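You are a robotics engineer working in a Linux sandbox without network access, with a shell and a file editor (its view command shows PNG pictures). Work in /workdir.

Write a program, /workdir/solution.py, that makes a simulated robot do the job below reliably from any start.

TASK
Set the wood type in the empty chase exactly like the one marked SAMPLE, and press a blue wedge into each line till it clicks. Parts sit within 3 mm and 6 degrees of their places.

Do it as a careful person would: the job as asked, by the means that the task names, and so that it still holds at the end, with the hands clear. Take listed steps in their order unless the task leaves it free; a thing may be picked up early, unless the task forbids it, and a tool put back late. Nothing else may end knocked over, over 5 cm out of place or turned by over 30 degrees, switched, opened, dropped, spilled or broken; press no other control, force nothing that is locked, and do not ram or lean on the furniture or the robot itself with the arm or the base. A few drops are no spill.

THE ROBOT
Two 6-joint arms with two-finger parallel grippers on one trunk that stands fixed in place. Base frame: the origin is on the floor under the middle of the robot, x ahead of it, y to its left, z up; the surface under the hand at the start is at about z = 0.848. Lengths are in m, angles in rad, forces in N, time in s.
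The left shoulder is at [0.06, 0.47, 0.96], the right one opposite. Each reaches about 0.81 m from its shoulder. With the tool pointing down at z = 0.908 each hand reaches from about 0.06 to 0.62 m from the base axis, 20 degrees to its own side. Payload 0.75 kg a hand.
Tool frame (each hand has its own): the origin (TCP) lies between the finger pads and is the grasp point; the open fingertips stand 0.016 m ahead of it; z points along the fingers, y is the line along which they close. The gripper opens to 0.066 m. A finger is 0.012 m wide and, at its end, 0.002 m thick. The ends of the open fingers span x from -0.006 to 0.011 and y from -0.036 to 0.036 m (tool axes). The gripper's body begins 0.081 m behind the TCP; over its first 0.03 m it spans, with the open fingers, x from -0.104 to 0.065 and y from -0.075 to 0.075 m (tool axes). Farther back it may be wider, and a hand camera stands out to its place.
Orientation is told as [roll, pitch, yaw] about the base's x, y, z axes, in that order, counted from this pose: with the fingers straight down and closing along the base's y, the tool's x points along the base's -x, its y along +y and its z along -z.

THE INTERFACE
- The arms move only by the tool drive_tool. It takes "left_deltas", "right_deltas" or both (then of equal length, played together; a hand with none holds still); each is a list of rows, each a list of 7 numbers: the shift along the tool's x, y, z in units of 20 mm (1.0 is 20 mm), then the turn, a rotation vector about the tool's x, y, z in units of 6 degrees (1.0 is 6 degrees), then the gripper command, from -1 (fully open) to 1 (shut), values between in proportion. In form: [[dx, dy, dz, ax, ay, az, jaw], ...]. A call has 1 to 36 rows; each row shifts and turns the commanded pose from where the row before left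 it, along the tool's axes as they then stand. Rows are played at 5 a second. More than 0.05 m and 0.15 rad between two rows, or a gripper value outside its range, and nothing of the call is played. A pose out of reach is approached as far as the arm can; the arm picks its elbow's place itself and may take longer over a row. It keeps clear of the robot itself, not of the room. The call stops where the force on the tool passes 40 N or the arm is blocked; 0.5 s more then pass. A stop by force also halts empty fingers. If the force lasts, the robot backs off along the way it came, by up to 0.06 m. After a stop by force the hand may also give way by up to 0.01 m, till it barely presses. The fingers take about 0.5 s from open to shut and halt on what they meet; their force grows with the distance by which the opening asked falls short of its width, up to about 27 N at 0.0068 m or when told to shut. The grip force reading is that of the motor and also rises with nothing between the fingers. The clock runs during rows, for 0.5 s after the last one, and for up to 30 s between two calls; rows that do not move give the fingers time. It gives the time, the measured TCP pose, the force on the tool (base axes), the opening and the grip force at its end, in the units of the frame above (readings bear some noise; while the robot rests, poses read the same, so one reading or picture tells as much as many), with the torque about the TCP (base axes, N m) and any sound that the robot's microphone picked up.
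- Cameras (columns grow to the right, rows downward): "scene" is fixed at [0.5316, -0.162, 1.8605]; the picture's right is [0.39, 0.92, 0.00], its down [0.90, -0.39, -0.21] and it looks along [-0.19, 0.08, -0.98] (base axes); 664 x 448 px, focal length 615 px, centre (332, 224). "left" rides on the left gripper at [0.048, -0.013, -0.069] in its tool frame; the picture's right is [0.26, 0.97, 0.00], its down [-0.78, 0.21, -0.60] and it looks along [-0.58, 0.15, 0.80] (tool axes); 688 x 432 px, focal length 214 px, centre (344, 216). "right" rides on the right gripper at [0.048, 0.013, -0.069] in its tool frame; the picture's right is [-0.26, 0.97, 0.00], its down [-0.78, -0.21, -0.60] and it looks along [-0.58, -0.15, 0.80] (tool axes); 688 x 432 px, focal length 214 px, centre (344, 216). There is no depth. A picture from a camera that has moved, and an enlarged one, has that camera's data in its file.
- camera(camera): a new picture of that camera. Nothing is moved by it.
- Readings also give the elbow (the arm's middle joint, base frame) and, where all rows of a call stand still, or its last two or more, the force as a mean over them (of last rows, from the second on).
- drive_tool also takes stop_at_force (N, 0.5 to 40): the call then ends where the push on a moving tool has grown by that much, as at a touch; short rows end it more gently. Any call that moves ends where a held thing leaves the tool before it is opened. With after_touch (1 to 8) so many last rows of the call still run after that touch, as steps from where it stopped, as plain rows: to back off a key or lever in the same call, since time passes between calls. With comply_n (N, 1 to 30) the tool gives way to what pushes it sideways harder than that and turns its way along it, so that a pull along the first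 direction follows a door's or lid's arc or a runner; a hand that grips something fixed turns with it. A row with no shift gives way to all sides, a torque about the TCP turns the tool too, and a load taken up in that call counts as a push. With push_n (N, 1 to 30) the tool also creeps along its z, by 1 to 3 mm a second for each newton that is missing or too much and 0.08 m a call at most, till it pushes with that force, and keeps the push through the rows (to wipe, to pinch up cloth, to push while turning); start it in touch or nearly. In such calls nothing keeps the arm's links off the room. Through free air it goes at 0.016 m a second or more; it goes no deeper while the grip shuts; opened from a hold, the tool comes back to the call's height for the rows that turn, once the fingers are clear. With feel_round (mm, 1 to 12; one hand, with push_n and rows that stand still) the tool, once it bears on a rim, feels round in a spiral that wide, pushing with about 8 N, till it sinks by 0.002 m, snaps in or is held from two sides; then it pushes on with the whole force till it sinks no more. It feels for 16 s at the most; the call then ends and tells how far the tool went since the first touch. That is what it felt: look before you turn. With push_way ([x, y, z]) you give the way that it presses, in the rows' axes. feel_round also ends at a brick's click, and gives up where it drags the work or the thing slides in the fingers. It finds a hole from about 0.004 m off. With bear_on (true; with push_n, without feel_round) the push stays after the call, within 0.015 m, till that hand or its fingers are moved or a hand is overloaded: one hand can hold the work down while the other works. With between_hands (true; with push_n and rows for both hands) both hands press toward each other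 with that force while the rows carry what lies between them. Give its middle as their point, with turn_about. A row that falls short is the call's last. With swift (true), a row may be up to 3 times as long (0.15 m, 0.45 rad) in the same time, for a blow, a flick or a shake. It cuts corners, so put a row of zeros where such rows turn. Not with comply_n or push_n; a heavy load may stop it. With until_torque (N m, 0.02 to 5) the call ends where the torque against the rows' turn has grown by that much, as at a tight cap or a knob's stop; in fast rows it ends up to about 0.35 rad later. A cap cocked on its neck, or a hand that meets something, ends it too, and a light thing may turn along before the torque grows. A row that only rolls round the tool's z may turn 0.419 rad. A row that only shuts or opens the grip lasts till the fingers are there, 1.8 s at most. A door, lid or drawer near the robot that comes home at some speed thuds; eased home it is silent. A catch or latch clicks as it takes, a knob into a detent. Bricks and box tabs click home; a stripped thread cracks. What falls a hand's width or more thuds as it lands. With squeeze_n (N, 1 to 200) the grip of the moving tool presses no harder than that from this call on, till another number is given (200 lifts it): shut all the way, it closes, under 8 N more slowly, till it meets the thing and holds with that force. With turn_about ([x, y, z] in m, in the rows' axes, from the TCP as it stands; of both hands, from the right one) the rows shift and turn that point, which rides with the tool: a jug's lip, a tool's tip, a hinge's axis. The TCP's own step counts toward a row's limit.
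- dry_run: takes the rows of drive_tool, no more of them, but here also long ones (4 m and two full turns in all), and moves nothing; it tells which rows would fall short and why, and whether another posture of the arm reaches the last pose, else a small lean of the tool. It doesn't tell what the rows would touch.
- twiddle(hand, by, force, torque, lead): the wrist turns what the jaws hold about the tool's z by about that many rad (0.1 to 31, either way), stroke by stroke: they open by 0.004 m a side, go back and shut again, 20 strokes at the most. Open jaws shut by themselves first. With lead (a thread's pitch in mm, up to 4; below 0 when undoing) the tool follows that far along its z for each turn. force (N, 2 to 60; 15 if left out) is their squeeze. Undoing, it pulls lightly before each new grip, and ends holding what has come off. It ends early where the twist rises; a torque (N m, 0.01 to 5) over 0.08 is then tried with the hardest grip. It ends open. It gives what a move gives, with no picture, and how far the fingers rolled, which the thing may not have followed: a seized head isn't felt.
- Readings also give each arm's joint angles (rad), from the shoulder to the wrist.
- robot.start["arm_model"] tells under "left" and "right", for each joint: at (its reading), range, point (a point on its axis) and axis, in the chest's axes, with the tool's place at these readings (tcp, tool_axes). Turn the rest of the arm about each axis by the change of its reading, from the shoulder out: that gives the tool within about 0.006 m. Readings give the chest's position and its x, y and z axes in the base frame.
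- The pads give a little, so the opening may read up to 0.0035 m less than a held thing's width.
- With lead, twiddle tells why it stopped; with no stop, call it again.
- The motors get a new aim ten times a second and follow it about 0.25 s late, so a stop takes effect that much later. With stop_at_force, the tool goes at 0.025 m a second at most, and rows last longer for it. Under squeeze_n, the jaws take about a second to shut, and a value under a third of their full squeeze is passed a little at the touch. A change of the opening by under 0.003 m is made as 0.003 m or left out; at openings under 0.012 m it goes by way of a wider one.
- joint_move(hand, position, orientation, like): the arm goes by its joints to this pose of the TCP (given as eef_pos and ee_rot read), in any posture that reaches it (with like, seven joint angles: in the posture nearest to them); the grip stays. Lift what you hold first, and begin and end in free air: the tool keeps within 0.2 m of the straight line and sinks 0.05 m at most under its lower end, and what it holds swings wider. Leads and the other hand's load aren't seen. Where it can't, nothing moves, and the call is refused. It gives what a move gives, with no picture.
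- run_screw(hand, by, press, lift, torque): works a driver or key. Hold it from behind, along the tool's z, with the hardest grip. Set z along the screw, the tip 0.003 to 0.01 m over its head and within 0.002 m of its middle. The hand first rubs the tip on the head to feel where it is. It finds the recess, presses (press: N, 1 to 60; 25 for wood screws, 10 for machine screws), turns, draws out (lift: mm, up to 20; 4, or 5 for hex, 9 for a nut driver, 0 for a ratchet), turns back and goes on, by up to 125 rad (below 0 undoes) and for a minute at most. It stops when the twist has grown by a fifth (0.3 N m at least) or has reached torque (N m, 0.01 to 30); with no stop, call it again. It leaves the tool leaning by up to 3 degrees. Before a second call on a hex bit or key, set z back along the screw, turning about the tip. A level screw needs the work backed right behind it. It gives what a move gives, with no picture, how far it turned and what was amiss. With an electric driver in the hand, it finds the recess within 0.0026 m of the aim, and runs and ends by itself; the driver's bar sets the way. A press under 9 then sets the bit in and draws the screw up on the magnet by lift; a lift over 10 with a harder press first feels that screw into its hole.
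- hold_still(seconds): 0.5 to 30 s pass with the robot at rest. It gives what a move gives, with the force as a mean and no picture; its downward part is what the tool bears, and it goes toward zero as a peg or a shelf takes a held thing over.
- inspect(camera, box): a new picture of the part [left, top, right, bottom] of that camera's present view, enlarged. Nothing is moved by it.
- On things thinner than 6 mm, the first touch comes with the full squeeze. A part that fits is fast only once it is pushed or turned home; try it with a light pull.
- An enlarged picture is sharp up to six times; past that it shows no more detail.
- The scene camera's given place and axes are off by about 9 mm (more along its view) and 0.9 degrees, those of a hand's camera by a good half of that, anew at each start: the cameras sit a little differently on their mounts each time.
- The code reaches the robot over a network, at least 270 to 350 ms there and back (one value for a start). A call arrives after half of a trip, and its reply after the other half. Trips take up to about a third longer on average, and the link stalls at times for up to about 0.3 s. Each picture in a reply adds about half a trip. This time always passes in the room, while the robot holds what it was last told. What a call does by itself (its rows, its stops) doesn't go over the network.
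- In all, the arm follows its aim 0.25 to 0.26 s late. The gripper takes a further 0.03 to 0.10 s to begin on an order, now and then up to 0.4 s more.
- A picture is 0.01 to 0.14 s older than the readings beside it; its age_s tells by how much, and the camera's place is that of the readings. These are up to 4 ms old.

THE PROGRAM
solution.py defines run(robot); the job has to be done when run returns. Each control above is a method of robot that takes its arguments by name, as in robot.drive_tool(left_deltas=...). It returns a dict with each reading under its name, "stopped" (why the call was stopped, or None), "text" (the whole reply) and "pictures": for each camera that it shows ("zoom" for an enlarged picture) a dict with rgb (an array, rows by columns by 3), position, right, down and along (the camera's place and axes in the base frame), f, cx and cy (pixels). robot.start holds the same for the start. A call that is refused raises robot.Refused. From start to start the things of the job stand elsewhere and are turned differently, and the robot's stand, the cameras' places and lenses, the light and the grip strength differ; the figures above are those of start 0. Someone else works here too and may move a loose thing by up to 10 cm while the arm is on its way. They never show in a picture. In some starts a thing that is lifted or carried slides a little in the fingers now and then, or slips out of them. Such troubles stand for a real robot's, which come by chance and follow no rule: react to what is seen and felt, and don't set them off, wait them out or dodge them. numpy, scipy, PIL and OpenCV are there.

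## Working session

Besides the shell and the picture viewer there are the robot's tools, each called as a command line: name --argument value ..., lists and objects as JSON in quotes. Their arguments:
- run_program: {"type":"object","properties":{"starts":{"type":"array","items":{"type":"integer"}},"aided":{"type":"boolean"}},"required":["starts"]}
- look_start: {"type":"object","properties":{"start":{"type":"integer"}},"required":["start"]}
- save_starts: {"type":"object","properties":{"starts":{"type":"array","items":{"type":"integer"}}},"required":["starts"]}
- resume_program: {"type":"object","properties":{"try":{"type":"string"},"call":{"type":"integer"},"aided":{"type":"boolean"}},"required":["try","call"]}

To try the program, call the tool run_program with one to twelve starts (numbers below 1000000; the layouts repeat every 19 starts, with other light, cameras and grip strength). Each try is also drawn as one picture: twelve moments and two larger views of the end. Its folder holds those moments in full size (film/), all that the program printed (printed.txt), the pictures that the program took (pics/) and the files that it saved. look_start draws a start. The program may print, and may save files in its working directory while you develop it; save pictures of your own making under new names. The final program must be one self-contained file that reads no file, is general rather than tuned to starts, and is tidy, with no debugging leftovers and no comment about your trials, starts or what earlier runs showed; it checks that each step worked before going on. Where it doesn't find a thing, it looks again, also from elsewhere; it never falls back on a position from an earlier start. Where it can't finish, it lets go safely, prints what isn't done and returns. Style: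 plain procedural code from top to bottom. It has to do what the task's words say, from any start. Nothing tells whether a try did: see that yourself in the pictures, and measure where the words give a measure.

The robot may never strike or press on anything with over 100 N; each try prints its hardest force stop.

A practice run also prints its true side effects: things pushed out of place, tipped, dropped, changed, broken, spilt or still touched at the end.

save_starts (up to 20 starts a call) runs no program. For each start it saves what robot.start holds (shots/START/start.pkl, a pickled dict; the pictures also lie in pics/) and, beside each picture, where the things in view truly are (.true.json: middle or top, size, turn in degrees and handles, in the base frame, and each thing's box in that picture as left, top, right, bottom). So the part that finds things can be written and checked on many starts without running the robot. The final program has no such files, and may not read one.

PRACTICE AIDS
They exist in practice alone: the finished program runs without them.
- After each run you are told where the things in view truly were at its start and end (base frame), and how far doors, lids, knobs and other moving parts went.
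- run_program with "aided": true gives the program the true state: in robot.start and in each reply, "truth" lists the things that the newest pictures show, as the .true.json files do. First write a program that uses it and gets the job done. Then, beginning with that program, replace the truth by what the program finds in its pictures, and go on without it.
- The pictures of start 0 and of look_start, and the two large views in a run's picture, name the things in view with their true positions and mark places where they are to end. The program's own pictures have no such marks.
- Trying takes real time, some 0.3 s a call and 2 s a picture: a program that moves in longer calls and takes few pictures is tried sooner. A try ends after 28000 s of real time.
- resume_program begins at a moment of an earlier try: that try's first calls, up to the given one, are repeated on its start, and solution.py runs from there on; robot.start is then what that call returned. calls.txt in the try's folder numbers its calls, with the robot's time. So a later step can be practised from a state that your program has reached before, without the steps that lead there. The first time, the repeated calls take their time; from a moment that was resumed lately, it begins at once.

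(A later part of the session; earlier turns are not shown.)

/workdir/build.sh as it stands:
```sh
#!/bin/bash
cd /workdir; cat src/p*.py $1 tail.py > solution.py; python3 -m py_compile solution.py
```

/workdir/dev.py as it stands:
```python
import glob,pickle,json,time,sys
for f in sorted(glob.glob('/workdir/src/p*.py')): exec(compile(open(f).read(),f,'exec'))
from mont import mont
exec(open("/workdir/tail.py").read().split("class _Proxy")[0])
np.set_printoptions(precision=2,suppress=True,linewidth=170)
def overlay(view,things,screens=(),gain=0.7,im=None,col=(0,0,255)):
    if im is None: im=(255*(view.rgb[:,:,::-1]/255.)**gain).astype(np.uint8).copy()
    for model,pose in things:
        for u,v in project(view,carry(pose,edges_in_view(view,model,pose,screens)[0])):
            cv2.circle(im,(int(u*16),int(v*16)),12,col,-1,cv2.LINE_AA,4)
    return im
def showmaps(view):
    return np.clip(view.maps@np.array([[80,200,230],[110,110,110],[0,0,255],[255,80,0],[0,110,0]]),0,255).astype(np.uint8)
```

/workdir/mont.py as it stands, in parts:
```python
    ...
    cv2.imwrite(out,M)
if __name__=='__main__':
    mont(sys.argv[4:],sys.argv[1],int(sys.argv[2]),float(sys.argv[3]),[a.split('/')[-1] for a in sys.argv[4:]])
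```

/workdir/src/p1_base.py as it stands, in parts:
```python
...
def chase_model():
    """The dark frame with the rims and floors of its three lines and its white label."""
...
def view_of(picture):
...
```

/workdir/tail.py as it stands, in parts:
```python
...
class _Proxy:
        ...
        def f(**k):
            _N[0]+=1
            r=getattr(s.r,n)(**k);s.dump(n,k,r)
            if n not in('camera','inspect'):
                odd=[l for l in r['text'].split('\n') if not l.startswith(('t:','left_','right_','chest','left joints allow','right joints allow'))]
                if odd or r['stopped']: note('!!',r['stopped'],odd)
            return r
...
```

```bash
cd /workdir && cat src/p4_work.py
```

```text
# ---------------------------------------------------------------- planning

def strain(job, hand, tools):
    """How unwelcome tool poses are to an arm; infinite where it can't take them."""
    q = joints_to_read(job, hand, tools)
    cost = 2 * ramp(q[..., 2], 0.95, 0.5) ** 2 + ramp(np.abs(q[..., 5]), 2.7, 2.95) ** 2
    able = (q[..., 2] > 0.5) & (np.abs(q[..., 5]) < 2.95) & (q[..., 1] < 1.17) & (q[..., 4] < 2.1) & (q[..., 4] > 0.3)
    return np.where(able, cost, np.inf)


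def grasps_of(model):
    """Ways to hold an upright part by its top: tool poses in its frame, their widths and costs."""
    choices = [(quarter, tilt) for quarter in range(4) for tilt in np.radians(np.arange(-30, 46, 5))]
    tools = np.array([tool_over((0, 0, model.size[2] - 0.004), quarter * np.pi / 2, tilt) for quarter, tilt in choices])
    quarters, tilts = np.array(choices).T
    return tools, np.where(quarters % 2, model.size[0], BODY), ((tilts - 0.26) / 0.35) ** 2 + 0.3 * (quarters % 2)


def crowding(tools, widths, others):
    """How nearly the open fingers would meet other parts; infinite where they would."""
    tip = np.array([(x, side * out, z) for side in (-1, 1)
                    for x, out, z in ((0, 0.001, 0.014), (0.01, 0.001, 0.014), (-0.003, 0.007, 0.002), (0.013, 0.007, 0.002))])
    tips = tip + np.sign(tip) * [0, 1, 0] * (widths[:, None, None] / 2 + 0.007)
    points = tips @ np.swapaxes(tools[..., :3, :3], -1, -2) + tools[..., None, :3, 3]
    room = np.full(tools.shape[:-2], 1.0)
    for model, pose in others:
        outside = np.abs(carry(inverse(pose), points) - [0, 0, model.size[2] / 2]) - model.size / 2
        room = np.minimum(room, outside.max(axis=-1).min(axis=-1))
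    return np.where(room > -0.002, 4 * ramp(room, 0.008, -0.002) ** 2, np.inf)


def plan_move(job, model, pose, goals, goal_costs, others, across_only):
    """The cheapest way to take a part to one of the goals: (cost, hand, grasp, width, goal)."""
    tools, widths, costs = grasps_of(model)
    if across_only:
        costs = np.where(np.abs(tools[:, 1, 1]) > 0.9, costs + (tools[:, 0, 0] > 0), np.inf)
    costs = costs + crowding(pose @ tools, widths, others)
    plans = []
    for hand in SIDE:
        total = costs + strain(job, hand, pose @ tools) + strain(job, hand, goals[:, None] @ tools) + goal_costs[:, None]
        g, k = np.unravel_index(total.argmin(), total.shape)
        plans.append((total[g, k], hand, tools[k], widths[k], goals[g]))
    return min(plans, key=lambda plan: plan[0])


def plan_relay(job, model, goal):
    """Poses on the tray, with what it would cost to set the part from each of them."""
    spots = np.array([shift(*point) for point in job.floor])[:, None] @ [turn("z", yaw) for yaw in job.upright + np.radians(np.arange(0, 360, 15))]
    spots = spots.reshape(-1, 4, 4)
    tools, _, costs = grasps_of(model)
    costs = np.where(np.abs(tools[:, 1, 1]) > 0.9, costs + (tools[:, 0, 0] > 0), np.inf)
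    onward = np.full(len(spots), np.inf)
    for hand in SIDE:
        there = costs + strain(job, hand, goal @ tools)
        able = np.isfinite(there)
        if able.any():
            onward = np.minimum(onward, (there[able] + strain(job, hand, spots[:, None] @ tools[able])).min(axis=1))
    return spots, onward


def room_cost(job, spots, others):
    if not others:
        return np.zeros(len(spots))
    distance = np.linalg.norm(spots[:, None, :2, 3] - [pose[:2, 3] for _, pose in others], axis=2).min(axis=1)
    askew = np.abs(np.sin(2 * (np.arctan2(spots[:, 1, 0], spots[:, 0, 0]) - job.upright)))
    distance = distance - 0.006 * askew
    return np.where(distance > 0.047, ramp(distance, 0.058, 0.047) ** 2, np.inf)


def plan_step(job, slot):
    """The next move toward filling a slot: (part, plan, whether it ends in the chase)."""
    goal, steps = job.chase @ slot.place, []
    spots, onward = plan_relay(job, slot.model, goal)
    spots, onward = spots[np.isfinite(onward)], onward[np.isfinite(onward)]
    for part in job.loose:
        if part[0] is not slot.model:
            continue
        others = [other for other in job.loose if other is not part]
        plan = plan_move(job, *part, goal[None], np.zeros(1), others, True)
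        steps.append((plan[0], part, plan, True))
        if plan[0] < 1.5 or not len(spots):
            continue
        plan = plan_move(job, *part, spots, onward + room_cost(job, spots, others), others, False)
        steps.append((plan[0] + 1.0, part, plan, False))
        ideal = plan_move(job, *part, spots, onward, others, False)
        if ideal[0] + 3 < plan[0] and others:
            blocker = min(others, key=lambda other: np.linalg.norm(other[1][:2, 3] - ideal[4][:2, 3]))
            rest = [other for other in job.loose if other is not blocker]
            away = np.array([frame(blocker[1][:3, :3], point) for point in job.floor])
            plan = plan_move(job, *blocker, away, room_cost(job, away, job.loose + [(None, ideal[4])]), rest, False)
            steps.append((ideal[0] + 4.0 if np.isfinite(plan[0]) else np.inf, blocker, plan, False))
    best = min(steps, key=lambda step: step[0], default=(np.inf,))
    return best[1:] if np.isfinite(best[0]) else None


# ---------------------------------------------------------------- handling the parts

def approach(job, hand, model, pose, grasp, beside, height, held=None):
    """Come down over a thing, looking at it, to a height above the grasp. Gives its pose or None."""
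    arrived = False
    for _ in range(4):
        blur = np.sqrt(np.trace(apparent_doubt(job, hand, tool_now(job, hand))[1][:3, :3]) / 3)
        extra = 0.09 if blur > 0.008 else 0.0
        goal = raised(pose @ grasp, height + extra)
        move(job, hand, [goal]) if arrived else travel(job, hand, goal)
        arrived = True
        seen = sight(job, hand, model, pose, beside, [(held[0], tool_now(job, hand) @ inverse(held[1]))] if held else ())
        if seen is None or not extra:
            return seen
    return None


def pick(job, hand, part, grasp, width):
    """Take a loose part. Gives the tool's measured pose in the part's frame, or None."""
    model, pose = part
    job.arms[hand].opening = width + 0.015
    seen = approach(job, hand, model, pose, grasp, [other for other in job.loose if other is not part], 0.032)
    if seen is None:
        return None
    goal = seen @ grasp
    settle(job, hand, raised(goal, 0.018), 0.002)
    move(job, hand, [goal], 0.008)
    ok = settle(job, hand, goal, 0.0018, 3)
    note("at grasp", ok, to_twist(inverse(goal) @ tool_now(job, hand)) * 1e3)
    grasp = inverse(seen) @ tool_now(job, hand)
    grasp = grasp @ shift(0, -np.dot(grasp[:3, 1], carry(grasp, PAD) - [0, 0, model.size[2] / 2]), 0)
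    shut = set_jaws(job, hand, 0.0)
    note("shut", shut * 1e3, width * 1e3, job.reading[hand + "_gripper_force"])
    move(job, hand, [raised(goal, 0.04)], 0.015)
    return sight_held(job, hand, model, grasp)


def put_down(job, hand, model, grasp, width, spot):
    goal = spot @ grasp
    travel(job, hand, raised(goal, 0.03))
    grasp = sight_held(job, hand, model, grasp)
    if grasp is None:
        return False
    goal = spot @ grasp
    move(job, hand, [raised(goal, 0.01)], 0.01)
    for depth in (0.003, 0.007, 0.011):
        move(job, hand, [raised(goal, -depth)], 0.005, free=False)
        note("put", depth, to_twist(inverse(spot) @ tool_now(job, hand) @ inverse(grasp)) * 1e3, job.reading[hand + "_contact_force"])
        if tool_now(job, hand)[2, 3] > goal[2, 3] - depth + 0.002:
            break
    set_jaws(job, hand, width + 0.015)
    move(job, hand, [raised(tool_now(job, hand), 0.035)], 0.012)
    return True


def set_part(job, hand, line, slot, grasp):
    model = slot.model
    way = np.sign(line[-1].place[0, 3])
    entry = slot.place @ shift(0.0 if slot is line[-1] else way * 0.008, 0, 0)
    rim = CHASE_SIZE[2] - CHASE_FLOOR
    chase = approach(job, hand, job.frame, job.chase, entry @ grasp, parts_set(job, job.chase), 0.035, (model, grasp))
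    grasp = sight_held(job, hand, model, grasp)
    if chase is None or grasp is None:
        return False

    def at(across, height, roll, along=0.0):
        edge = shift(0, BODY / 2, 0)
        return chase @ entry @ shift(along, across, height) @ edge @ turn("x", -roll) @ inverse(edge) @ grasp

    def where(tag):
        twist = to_twist(inverse(chase @ slot.place) @ tool_now(job, hand) @ inverse(grasp))
        note(tag, twist * 1e3, job.reading[hand + "_contact_force"], job.reading.get("sound"))
        return twist

    move(job, hand, [at(-0.003, rim + 0.004, 0.1)], 0.008)
    settle(job, hand, at(-0.003, rim + 0.004, 0.1))
    where("hover")
    move(job, hand, [at(-0.003, rim - 0.005, 0.1), at(0.003, rim - 0.005, 0.1), at(0.002, 0.0, 0.05), at(0.0, -0.001, 0.0)], 0.002, free=False)
    where("in")
    if slot is not line[-1]:
        move(job, hand, [at(0.0, 0.001, 0.0, -way * 0.013)], 0.003, free=False)
        where("slid")
    set_jaws(job, hand, 0.042)
    where("open")
    move(job, hand, [raised(chase @ slot.place @ grasp, 0.035)], 0.012)
    slot.pose = slot.place
    chase = sight(job, hand, job.frame, chase, parts_set(job, chase))
    if chase is not None:
        seen = sight(job, hand, model, chase @ slot.place, [p for p in parts_set(job, chase)][:-1])
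        if seen is not None:
            note("RESULT", to_twist(inverse(chase @ slot.place) @ seen) * 1e3)
    return True


def run(robot):
    job = SimpleNamespace(robot=robot, reading=robot.start, clicks=0, frame=chase_model(), table=0.85,
                          scene_pose=view_of(robot.start["pictures"]["scene"]).pose,
                          arms={hand: new_arm(robot.start, hand) for hand in SIDE})
    for hand in SIDE:
        calibrate(job, hand)
        park(job, hand)
    note("sample", read_sample(job), [[round(s.model.size[0] * 1e3, 1) for s in line] for line in job.lines], len(job.kinds))
    survey(job)
    job.upright = np.angle(sum(np.exp(1j * yaw_of(pose)) for model, pose in job.loose if not model.symmetric))
    for line in job.lines[:1]:
        for slot in line:
            for attempt in range(4):
                survey(job)
                job.loose = [(m, p @ turn("z", np.pi) if m.symmetric and np.cos(yaw_of(p) - job.upright) < 0 else p) for m, p in job.loose]
                job.chase, share = fit_chase(scene_view(job, job.chase[:3, 3], 0.27), job.frame, job.chase, 1e-5, parts_set(job, job.chase))
                step = plan_step(job, slot)
                note("survey", len(job.loose), job.chase[:2, 3] * 1e3, np.degrees(yaw_of(job.chase)), share)
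                if step is None:
                    return
                part, (cost, hand, grasp, width, goal), final = step
                note("STEP", hand, part[0].size[0] * 1e3, part[1][:2, 3] * 1e3, goal[:2, 3] * 1e3, "cost", cost, "tilt", np.degrees(np.arcsin(grasp[2, 0])), final)
                grasp = pick(job, hand, part, grasp, width)
                if grasp is not None:
                    ok = set_part(job, hand, line, slot, grasp) if final else put_down(job, hand, part[0], grasp, width, goal)
                    if not ok:
                        return
                park(job, hand)
                if slot.pose is not None:
                    break
    for hand in SIDE:
        note(hand, job.arms[hand].errors * 1e3, job.arms[hand].bias * 1e3, job.arms[hand].friction * 1e3)
```

```bash
cd /workdir && ./build.sh && echo ok
```

```text
ok
```

run_program --starts '[0]'

```text
start 0: the program ran to its end; ended at 288 s after 170 calls; force stops 0; side effects: none; picture: runs/006_start0/film.png
truly, at the start (base frame, m): empty type chase middle [0.404, -0.206, 0.856], turned -94.0 degrees; letter c block middle [0.507, 0.087, 0.864], turned -99.0 degrees; letter r block middle [0.396, 0.104, 0.864], turned -99.0 degrees; letter a block middle [0.524, 0.193, 0.864], turned -99.0 degrees; letter f block middle [0.452, 0.095, 0.864], turned -99.0 degrees; letter t block middle [0.413, 0.21, 0.864], turned -99.0 degrees; diamond ornament block middle [0.444, 0.042, 0.864], turned -99.0 degrees; letter f block middle [0.333, 0.059, 0.864], turned -99.0 degrees; letter a block middle [0.515, 0.14, 0.864], turned -99.0 degrees; letter i block middle [0.38, -0.003, 0.864], turned -99.0 degrees; letter r block middle [0.468, 0.202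, 0.864], turned -99.0 degrees; diamond ornament block middle [0.405, 0.157, 0.864], turned -99.0 degrees; letter t block middle [0.435, -0.012, 0.864], turned -99.0 degrees; letter o block middle [0.491, -0.02, 0.864], turned -99.0 degrees; letter d block middle [0.325, 0.005, 0.864], turned -99.0 degrees; letter a block middle [0.349, 0.165, 0.864], turned -99.0 degrees
truly, at the end (base frame, m): empty type chase middle [0.404, -0.206, 0.856], turned -94.0 degrees; letter c block middle [0.507, 0.087, 0.864], turned -99.0 degrees; letter r block middle [0.453, -0.247, 0.865], turned -95.0 degrees; letter a block middle [0.524, 0.193, 0.864], turned -99.0 degrees; letter f block middle [0.452, 0.095, 0.864], turned -99.0 degrees; letter t block middle [0.413, 0.21, 0.864], turned -99.0 degrees; diamond ornament block middle [0.444, 0.042, 0.864], turned -99.0 degrees; letter f block middle [0.457, -0.191, 0.865], turned -93.0 degrees; letter a block middle [0.515, 0.14, 0.864], turned -99.0 degrees; letter i block middle [0.38, -0.003, 0.864], turned -99.0 degrees; letter r block middle [0.468, 0.202, 0.864], turned -99.0 degrees; diamond ornament block middle [0.405, 0.157, 0.864], turned -99.0 degrees; letter t block middle [0.459, -0.167, 0.865], turned -94.0 degrees; letter o block middle [0.491, -0.02, 0.864], turned -99.0 degrees; letter d block middle [0.325, 0.005, 0.864], turned -99.0 degrees; letter a block middle [0.349, 0.165, 0.864], turned -99.0 degrees
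eld right 23.25 [-0.0 -0.0 -0.0 -0.3 -0.4 0.5] 0.81 0.92
#117 hover [-8.4 -2.6 15.3 -101.5 4.7 -0.9] (-13.10 -6.00 -1.20) None
#118 in [-7.8 0.6 -0.2 1.1 6.2 -0.9] (13.90 7.80 -1.70) None
#119 slid [4.7 0.5 2.0 1.9 5.9 0.9] (13.70 7.30 -1.70) None
#120 open [5.1 0.4 2.1 1.9 5.8 0.9] (13.00 6.90 -2.70) None
#122 sight right 179.10 blur 2.08 [-0.0 0.2 0.1 -1.0 -1.1 -0.2] 0.99 1.00
#123 sight right 23.25 blur 2.08 [4.8 0.2 -1.3 0.2 2.3 8.1] 0.96 0.91
#123 RESULT [2.4 0.1 -0.7 0.4 2.8 9.8]
#127 survey 17 [396.6 -193.0] -94.65 0.95
#127 STEP right 24.00 [429.5 0.5] [452.2 -150.5] cost 0.00 tilt 15.00 True
#129 sight right 24.00 blur 2.14 [-2.7 -1.1 0.3 -0.2 5.0 -0.6] 0.94 0.97
#135 at grasp True [-0.2 1.1 -0.7 1.0 -0.9 -2.0]
#136 shut 29.00 30.00 26.90
#138 held right 24.00 [-0.2 -0.2 -0.1 2.0 -8.6 -4.5] 0.86 0.99
#140 sight right 179.10 blur 2.10 [-1.8 -0.1 0.6 -7.2 4.7 -1.9] 0.99 0.97
#141 held right 24.00 [-0.1 -0.3 -0.0 -15.0 4.7 19.4] 0.95 0.94
#143 hover [-8.1 -2.8 15.8 -97.5 3.6 0.1] (2.90 1.70 4.90) None
#144 in [-8.1 0.1 0.8 -1.5 4.0 5.1] (14.50 8.00 -2.10) None
#145 slid [6.2 -0.1 1.8 6.2 -3.0 7.1] (13.00 8.30 -1.70) None
#146 open [6.3 -0.1 1.8 6.2 -3.0 7.1] (8.50 5.40 -3.30) None
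#148 sight right 179.10 blur 2.07 [0.2 -0.1 -0.1 -1.3 0.6 2.3] 1.00 1.00
#149 sight right 24.00 blur 2.08 [0.0 -0.3 -1.3 0.6 -0.5 -0.5] 0.52 0.68
#153 survey 16 [396.6 -193.0] -94.65 0.95
#153 STEP right 16.50 [382.7 63.2] [453.9 -129.9] cost 0.06 tilt 20.00 True
#155 sight right 16.50 blur 2.20 [0.4 0.1 -1.2 -5.9 5.2 -4.3] 0.98 1.00
#157 at grasp True [1.2 -0.0 -0.4 -2.6 3.2 -1.5]
#158 shut 29.00 30.00 26.90
#160 held right 16.50 [0.1 0.0 -0.9 3.4 -12.2 2.1] 1.00 1.00
#162 sight right 179.10 blur 2.12 [-0.7 0.5 0.9 -3.6 1.4 0.8] 0.92 0.91
#163 held right 16.50 [0.2 0.0 -0.3 -1.3 -5.4 -2.8] 1.00 1.00
#164 hover [-1.3 -3.1 15.8 -101.8 0.7 -1.4] (-12.70 -5.90 -0.10) None
#165 in [-0.8 0.9 4.0 2.1 6.7 0.6] (10.30 4.10 2.60) None
#166 open [-1.2 1.5 4.0 6.6 8.7 4.7] (10.70 6.10 -0.20) None
#168 sight right 179.10 blur 2.08 [0.2 -1.0 -0.9 -2.0 0.1 -2.0] 0.97 0.94
#169 sight right 16.50 blur 2.09 [0.0 0.1 0.9 -0.2 -0.0 -0.3] 1.00 1.00
#169 RESULT [0.0 0.1 0.5 -0.5 -0.3 -0.2]
#170 left [-1.2 6.0 3.9 2.2 5.9 8.6 -2.0 11.4 -22.7 -2.3 -0.9 0.2 1.2 -21.5 -7.0 61.5] [-13.0 -2.8 -6.5 14.1 -1.1 -14.7] [1.0 13.8 11.3 9.5 3.9 1.0]
#170 right [0.9 -2.4 0.7 -12.1 -4.8 1.3 -8.4 14.4 -10.5 -0.7 0.2 -0.4 0.8 -2.7 -5.7 8.7] [-1.1 -4.7 -7.1 -4.3 2.6 0.1] [2.1 16.2 5.5 1.0 5.0 1.7]
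#170 cpu 37.31
```

```bash
cd /workdir && cat runs/006_start0/printed.txt | cut -c1-200
```

```text
#6 mount left [-5.4 -2.0 -2.3 -2.4 -0.5 3.2] 1.00
#13 mount right [0.4 4.7 1.3 0.3 -1.4 -1.2] 0.97
#20 sample True ((24.20 32.00 31.20 23.20 24.00 16.50) (19.50 23.20 31.20 10.80 32.00 19.50 16.50) (24.00 27.80 26.50 31.20 25.00 16.50)) 11
#25 survey 19 [396.5 -193.0] -94.65 0.95
#25 STEP left 24.25 [502.3 99.3] [333.7 126.5] cost 0.61 tilt 15.00 False
#27 sight left 24.25 blur 16.42 [10.7 5.2 8.2 7.3 -10.6 91.0] 1.00 0.75
#31 survey 19 [396.5 -193.0] -94.65 0.95
#31 STEP left 24.25 [502.3 99.3] [333.6 126.7] cost 0.63 tilt 15.00 False
#33 sight left 24.25 blur 16.47 [11.0 5.2 8.2 9.6 -12.6 93.8] 0.82 0.76
#37 survey 19 [396.5 -193.0] -94.65 0.95
#37 STEP left 24.25 [502.3 99.3] [333.6 126.7] cost 0.63 tilt 15.00 False
#39 sight left 24.25 blur 16.47 [13.3 7.9 29.6 15.8 -15.9 93.9] 0.72 0.83
#41 sight left 24.25 blur 2.53 [4.0 0.0 -0.7 0.6 9.2 8.5] 0.50 0.79
#45 survey 19 [396.5 -193.0] -94.65 0.95
#45 STEP left 24.25 [502.3 99.3] [333.7 126.4] cost 0.62 tilt 15.00 False
#47 sight left 24.25 blur 2.53 [3.9 -0.6 -0.7 -4.3 9.5 13.2] 0.63 0.79
#51 survey 19 [396.5 -193.0] -94.65 0.95
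#51 STEP right 32.00 [391.1 114.9] [445.5 -232.7] cost 0.74 tilt 30.00 True
#53 sight right 32.00 blur 15.52 [12.6 8.6 10.3 2.7 -8.1 17.4] 0.85 0.94
#55 sight right 32.00 blur 2.50 [-0.9 1.9 0.8 -6.5 4.1 16.7] 0.65 0.91
#61 at grasp False [-3.8 -0.4 3.4 4.6 -10.9 4.2]
#62 shut 29.00 30.00 26.90
#64 held right 32.00 [-0.2 0.1 -0.0 -0.1 14.7 6.6] 0.65 0.84
#66 sight right 179.10 blur 4.52 [-3.2 2.0 3.4 -10.5 17.7 -14.7] 0.92 0.98
#67 held right 32.00 [0.3 -0.0 0.2 0.7 1.9 1.0] 0.65 0.88
#70 hover [-7.6 -3.3 15.8 -102.0 3.8 -0.7] (-11.80 -3.10 0.10) None
#71 in [-9.0 1.1 3.8 9.8 5.2 -0.7] (11.00 1.70 -1.30) None
#72 slid [5.4 0.3 4.9 14.0 6.9 -3.0] (12.70 4.40 -3.80) None
#73 open [4.9 1.2 5.1 20.0 9.0 -1.4] (4.00 1.10 1.50) None
#75 sight right 179.10 blur 2.25 [0.1 0.4 -0.3 5.0 13.3 -1.2] 0.99 0.99
#76 sight right 32.00 blur 2.13 [3.7 -0.1 -1.4 0.5 2.0 -7.8] 0.71 0.88
#76 RESULT [1.7 0.1 -0.8 0.4 2.1 -2.8]
#80 survey 18 [396.6 -193.0] -94.65 0.95
#80 STEP left 31.25 [344.7 178.8] [333.6 126.7] cost 0.35 tilt 15.00 False
#82 sight left 31.25 blur 3.00 [5.4 2.6 -1.3 -11.8 12.1 9.0] 0.43 0.70
#86 survey 18 [396.6 -193.0] -94.65 0.95
#86 STEP left 31.25 [344.7 178.8] [333.6 126.7] cost 0.35 tilt 15.00 False
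#88 sight left 31.25 blur 2.98 [5.5 2.5 -1.3 -11.8 11.5 7.5] 0.56 0.73
#92 survey 18 [396.6 -193.0] -94.65 0.95
#92 STEP left 31.25 [344.7 178.8] [333.6 126.7] cost 0.35 tilt 15.00 False
#94 sight left 31.25 blur 3.00 [5.5 2.2 -1.2 -10.6 11.1 8.6] 0.43 0.72
#98 survey 18 [396.6 -193.0] -94.65 0.95
#98 STEP left 31.25 [344.7 178.8] [333.6 126.7] cost 0.34 tilt 15.00 False
#100 sight left 31.25 blur 3.00 [5.3 2.4 -1.3 -11.3 11.2 10.5] 0.43 0.71
#104 survey 18 [396.6 -193.0] -94.65 0.95
#104 STEP right 23.25 [327.4 72.0] [450.3 -174.0] cost 0.02 tilt 15.00 True
#106 sight right 23.25 blur 2.49 [-0.2 -2.4 -0.1 -3.5 -1.2 5.4] 1.00 0.93
#109 at grasp True [1.0 1.1 0.1 -3.0 7.8 3.1]
#110 shut 29.00 30.00 27.10
#112 held right 23.25 [-0.0 0.0 0.0 1.8 -1.0 -2.7] 0.76 0.92
#114 sight right 179.10 blur 2.15 [-1.8 -0.8 -0.1 -8.8 9.0 -3.9] 1.00 1.00
#115 held right 23.25 [-0.0 -0.0 -0.0 -0.3 -0.4 0.5] 0.81 0.92
#117 hover [-8.4 -2.6 15.3 -101.5 4.7 -0.9] (-13.10 -6.00 -1.20) None
#118 in [-7.8 0.6 -0.2 1.1 6.2 -0.9] (13.90 7.80 -1.70) None
#119 slid [4.7 0.5 2.0 1.9 5.9 0.9] (13.70 7.30 -1.70) None
#120 open [5.1 0.4 2.1 1.9 5.8 0.9] (13.00 6.90 -2.70) None
#122 sight right 179.10 blur 2.08 [-0.0 0.2 0.1 -1.0 -1.1 -0.2] 0.99 1.00
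#123 sight right 23.25 blur 2.08 [4.8 0.2 -1.3 0.2 2.3 8.1] 0.96 0.91
#123 RESULT [2.4 0.1 -0.7 0.4 2.8 9.8]
#127 survey 17 [396.6 -193.0] -94.65 0.95
#127 STEP right 24.00 [429.5 0.5] [452.2 -150.5] cost 0.00 tilt 15.00 True
#129 sight right 24.00 blur 2.14 [-2.7 -1.1 0.3 -0.2 5.0 -0.6] 0.94 0.97
#135 at grasp True [-0.2 1.1 -0.7 1.0 -0.9 -2.0]
#136 shut 29.00 30.00 26.90
#138 held right 24.00 [-0.2 -0.2 -0.1 2.0 -8.6 -4.5] 0.86 0.99
#140 sight right 179.10 blur 2.10 [-1.8 -0.1 0.6 -7.2 4.7 -1.9] 0.99 0.97
#141 held right 24.00 [-0.1 -0.3 -0.0 -15.0 4.7 19.4] 0.95 0.94
#143 hover [-8.1 -2.8 15.8 -97.5 3.6 0.1] (2.90 1.70 4.90) None
#144 in [-8.1 0.1 0.8 -1.5 4.0 5.1] (14.50 8.00 -2.10) None
#145 slid [6.2 -0.1 1.8 6.2 -3.0 7.1] (13.00 8.30 -1.70) None
#146 open [6.3 -0.1 1.8 6.2 -3.0 7.1] (8.50 5.40 -3.30) None
#148 sight right 179.10 blur 2.07 [0.2 -0.1 -0.1 -1.3 0.6 2.3] 1.00 1.00
#149 sight right 24.00 blur 2.08 [0.0 -0.3 -1.3 0.6 -0.5 -0.5] 0.52 0.68
#153 survey 16 [396.6 -193.0] -94.65 0.95
#153 STEP right 16.50 [382.7 63.2] [453.9 -129.9] cost 0.06 tilt 20.00 True
#155 sight right 16.50 blur 2.20 [0.4 0.1 -1.2 -5.9 5.2 -4.3] 0.98 1.00
#157 at grasp True [1.2 -0.0 -0.4 -2.6 3.2 -1.5]
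#158 shut 29.00 30.00 26.90
#160 held right 16.50 [0.1 0.0 -0.9 3.4 -12.2 2.1] 1.00 1.00
#162 sight right 179.10 blur 2.12 [-0.7 0.5 0.9 -3.6 1.4 0.8] 0.92 0.91
#163 held right 16.50 [0.2 0.0 -0.3 -1.3 -5.4 -2.8] 1.00 1.00
#164 hover [-1.3 -3.1 15.8 -101.8 0.7 -1.4] (-12.70 -5.90 -0.10) None
#165 in [-0.8 0.9 4.0 2.1 6.7 0.6] (10.30 4.10 2.60) None
#166 open [-1.2 1.5 4.0 6.6 8.7 4.7] (10.70 6.10 -0.20) None
#168 sight right 179.10 blur 2.08 [0.2 -1.0 -0.9 -2.0 0.1 -2.0] 0.97 0.94
#169 sight right 16.50 blur 2.09 [0.0 0.1 0.9 -0.2 -0.0 -0.3] 1.00 1.00
#169 RESULT [0.0 0.1 0.5 -0.5 -0.3 -0.2]
#170 left [-1.2 6.0 3.9 2.2 5.9 8.6 -2.0 11.4 -22.7 -2.3 -0.9 0.2 1.2 -21.5 -7.0 61.5] [-13.0 -2.8 -6.5 14.1 -1.1 -14.7] [1.0 13.8 11.3 9.5 3.9 1.0]
#170 right [0.9 -2.4 0.7 -12.1 -4.8 1.3 -8.4 14.4 -10.5 -0.7 0.2 -0.4 0.8 -2.7 -5.7 8.7] [-1.1 -4.7 -7.1 -4.3 2.6 0.1] [2.1 16.2 5.5 1.0 5.0 1.7]
#170 cpu 37.31
```

View /workdir/runs/006_start0/film.png

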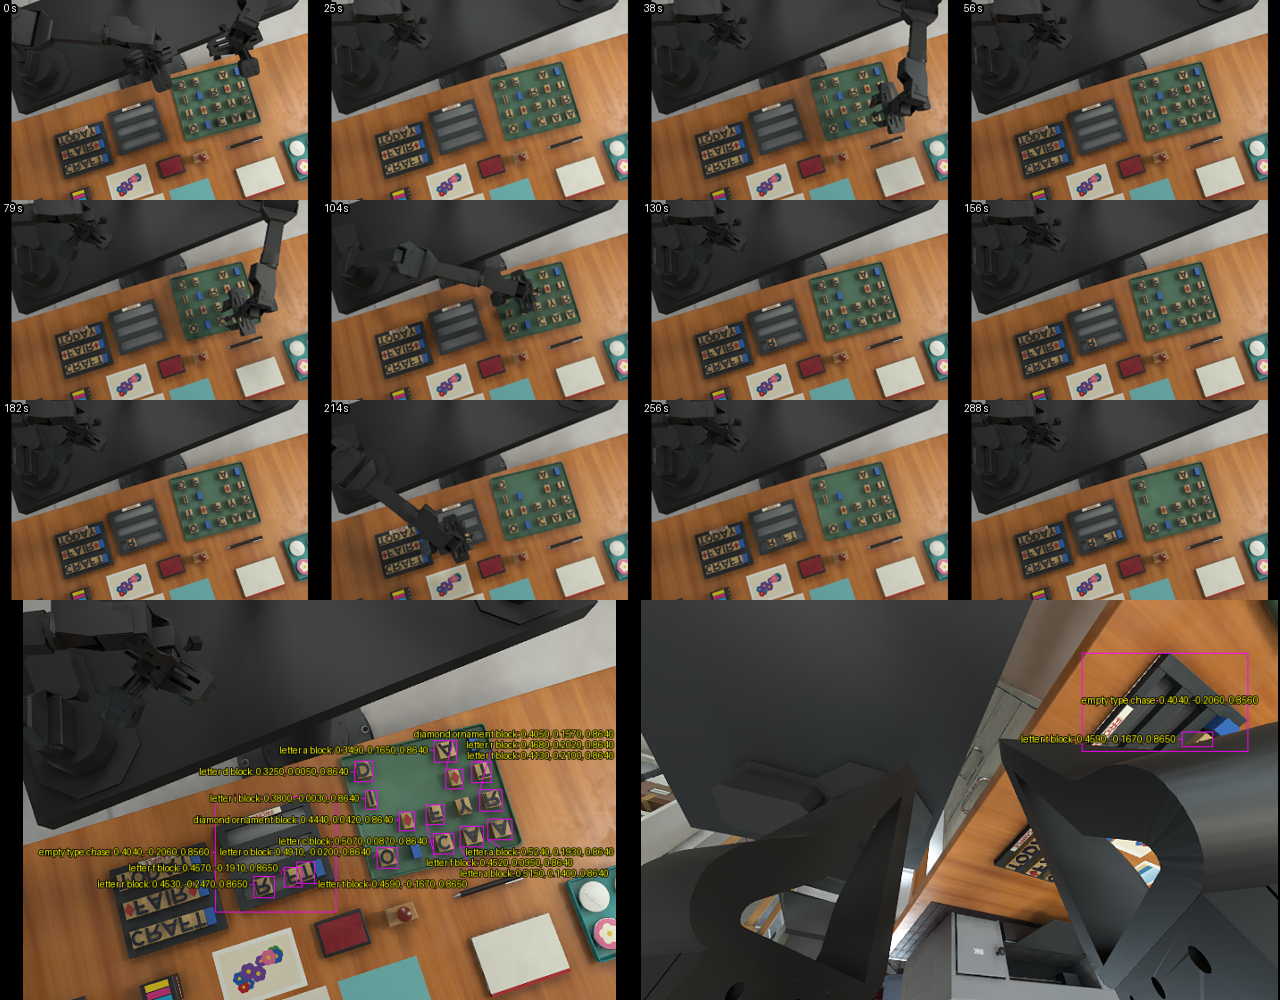

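```bash
cd /workdir && cat mont.py && cat > showfit.py <<'EOF'
exec(open('/workdir/dev.py').read())
import os
def stream(fn):
    out=[]
    with open(fn,'rb') as f:
        while True:
            try: out.append(pickle.load(f))
            except Exception: return out
def load_view(run,n):
    fn=glob.glob(f'{run}/pics/{n:03d}_*.png')[0]
    j=json.load(open(fn[:-4]+'.json'));j=dict(j);j['rgb']=cv2.imread(fn)[:,:,::-1].copy()
    return view_of(j)
def fit_view(run,rec):
    n,tag,pose,tool,opening,m,p,s=rec
    v=load_view(run,n);v.pose,v.tool,v.opening=pose,tool,opening
    return v,(m or CH),p,[(SimpleNamespace(corners=c),q) for c,q in s]
CH=chase_model()
if __name__=='__main__':
    run=glob.glob('/workdir/runs/'+sys.argv[1]+'*')[0];ns=[int(a) for a in sys.argv[2:]]
    ims=[]
    recs={r[0]:r for r in stream(run+'/fits.pkl')}
    for n in ns:
        if n in recs:
            v,m,p,s=fit_view(run,recs[n]);im=overlay(v,[(m,p)],s)
        else: im=overlay(load_view(run,n),[])
        im=cv2.resize(im,(688,432));cv2.putText(im,str(n),(5,22),0,0.8,(255,255,0),2);ims.append(im)
    c=1 if len(ims)==1 else 2 if len(ims)<=6 else 3
    while len(ims)%c: ims.append(ims[0]*0)
    out=np.vstack([np.hstack(ims[i:i+c]) for i in range(0,len(ims),c)])
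    if c==3: out=cv2.resize(out,None,fx=0.7,fy=0.7,interpolation=cv2.INTER_AREA)
    cv2.imwrite('/workdir/v/f.png',out)
EOF
cat runs/006_start0/pics/027_*.json | head -40; python3 showfit.py 006 27 41 82 55 138 160
```

```text
import sys,cv2,numpy as np
def mont(ims,out,cols=2,scale=1.0,labels=None):
    ims=[cv2.imread(i) if isinstance(i,str) else i for i in ims]
    h=max(i.shape[0] for i in ims);w=max(i.shape[1] for i in ims)
    rows=(len(ims)+cols-1)//cols
    M=np.zeros((rows*h,cols*w,3),np.uint8)
    for k,i in enumerate(ims):
        if i.ndim==2: i=cv2.cvtColor(i,cv2.COLOR_GRAY2BGR)
        M[k//cols*h:k//cols*h+i.shape[0],k%cols*w:k%cols*w+i.shape[1]]=i
        if labels: cv2.putText(M,str(labels[k]),(k%cols*w+4,k//cols*h+int(16/scale)),0,0.5/scale,(0,255,255),max(1,int(1/scale)))
    if scale!=1: M=cv2.resize(M,None,fx=scale,fy=scale,interpolation=cv2.INTER_AREA)
    cv2.imwrite(out,M)
if __name__=='__main__':
    mont(sys.argv[4:],sys.argv[1],int(sys.argv[2]),float(sys.argv[3]),[a.split('/')[-1] for a in sys.argv[4:]])
{"position": [0.5316, -0.162, 1.8605], "right": [0.3945, 0.9189, 0.0], "down": [0.8993, -0.3861, -0.2054], "along": [-0.1887, 0.081, -0.9787], "f": 615.4, "cx": 332.0, "cy": 224.0, "age_s": 0.102}Traceback (most recent call last):
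  File "/workdir/showfit.py", line 24, in <module>
    v,m,p,s=fit_view(run,recs[n]);im=overlay(v,[(m,p)],s)
            ~~~~~~~~^^^^^^^^^^^^^
  File "/workdir/showfit.py", line 15, in fit_view
    v=load_view(run,n);v.pose,v.tool,v.opening=pose,tool,opening
  File "/workdir/showfit.py", line 10, in load_view
    fn=glob.glob(f'{run}/pics/{n:03d}_*.png')[0]
       ~~~~~~~~~~~~~~~~~~~~~~~~~~~~~~~~~~~~~~^^^
IndexError: list index out of range
```

View /workdir/v/f.png

```text
The path /workdir/v/f.png does not exist. Please provide a valid path.
```

```bash
cd /workdir && ls runs/006_start0/pics | grep png | tr '\n' ' '; head -40 runs/006_start0/calls.txt | cut -c1-120
```

```text
000_left.png 000_right.png 000_scene.png 003_zoom.png 007_zoom.png 013_zoom.png 016_zoom.png 019_scene.png 020_zoom.png 021_zoom.png 022_zoom.png 023_zoom.png 024_zoom.png 025_scene.png 026_zoom.png 027_scene.png 028_zoom.png 029_zoom.png 032_zoom.png 034_scene.png 035_zoom.png 036_zoom.png 039_zoom.png 041_scene.png 042_zoom.png 043_zoom.png 046_zoom.png 048_zoom.png 051_scene.png 052_zoom.png 053_zoom.png 056_zoom.png 058_scene.png 059_zoom.png 060_zoom.png 063_right.png 065_zoom.png 076_zoom.png 079_right.png 080_zoom.png 089_zoom.png 091_zoom.png 093_scene.png 094_zoom.png 095_zoom.png 098_zoom.png 100_scene.png 101_zoom.png 102_zoom.png 105_zoom.png 107_scene.png 108_zoom.png 109_zoom.png 112_zoom.png 114_scene.png 115_zoom.png 116_zoom.png 118_zoom.png 121_scene.png 122_zoom.png 123_zoom.png 125_zoom.png 132_zoom.png 134_zoom.png 135_zoom.png 143_zoom.png 144_zoom.png 147_scene.png 148_zoom.png 149_zoom.png 151_zoom.png 161_zoom.png 163_zoom.png 164_zoom.png 172_zoom.png 173_zoom.png 176_scene.png 177_zoom.png 178_zoom.png 180_zoom.png 186_zoom.png 188_zoom.png 189_zoom.png 194_zoom.png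 195_zoom.png 1 3.7 s drive_tool
2 4.9 s drive_tool
3 5.2 s inspect
4 6.7 s drive_tool
5 7.9 s drive_tool
6 8.2 s inspect
7 11.6 s drive_tool
8 16.2 s drive_tool
9 17.4 s drive_tool
10 17.7 s inspect
11 19.2 s drive_tool
12 20.4 s drive_tool
13 20.6 s inspect
14 24.7 s drive_tool
15 24.9 s camera
16 25.8 s inspect
17 26.4 s inspect
18 26.9 s inspect
19 27.4 s inspect
20 27.9 s inspect
21 28.4 s camera
22 28.8 s inspect
23 30.3 s camera
24 30.8 s inspect
25 32.2 s inspect
26 38.2 s drive_tool
27 38.5 s inspect
28 42.9 s drive_tool
29 43.1 s camera
30 43.6 s inspect
31 45.1 s inspect
32 51.1 s drive_tool
33 51.4 s inspect
34 55.8 s drive_tool
35 56.0 s camera
36 56.5 s inspect
37 57.9 s inspect
38 63.9 s drive_tool
39 64.2 s inspect
40 66.2 s drive_tool
```

```bash
cd /workdir && python3 - <<'EOF'
s=open('showfit.py').read()
s=s.replace("""    fn=glob.glob(f'{run}/pics/{n:03d}_*.png')[0]
""","""    if run not in _M:
        calls=[k for k,r in enumerate(stream(run+'/log.pkl')) if r[0] in('camera','inspect')]
        files=sorted((f for f in glob.glob(run+'/pics/*.png') if not os.path.basename(f).startswith('000')),key=lambda f:int(os.path.basename(f).split('_')[0]))
        _M[run]=dict(zip(calls[::-1],files[::-1]))
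    fn=_M[run][n]
""").replace("def stream","_M={}\ndef stream")
open('showfit.py','w').write(s)
EOF
python3 showfit.py 006 27 41 82 55 138 160
```

```text
(no output)
```

View /workdir/v/f.png

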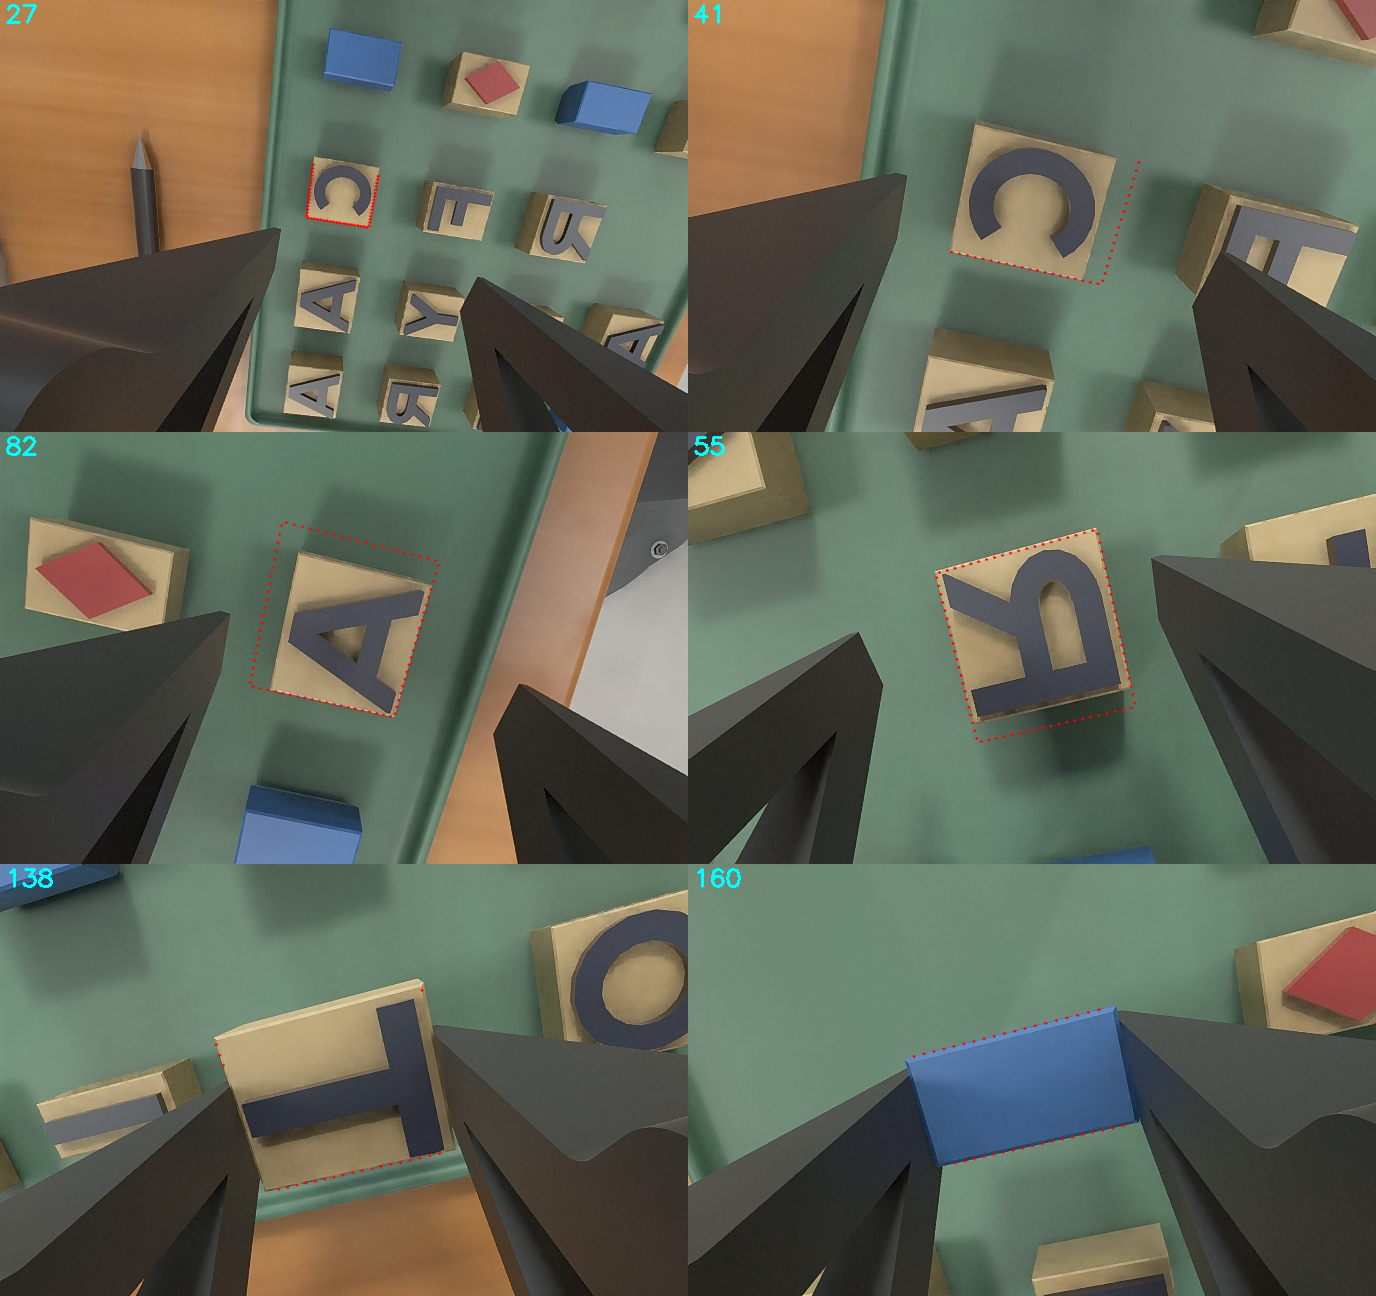

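```bash
cd /workdir && python3 showfit.py 006 18 19 20 22 149 169
```

```text
(no output)
```

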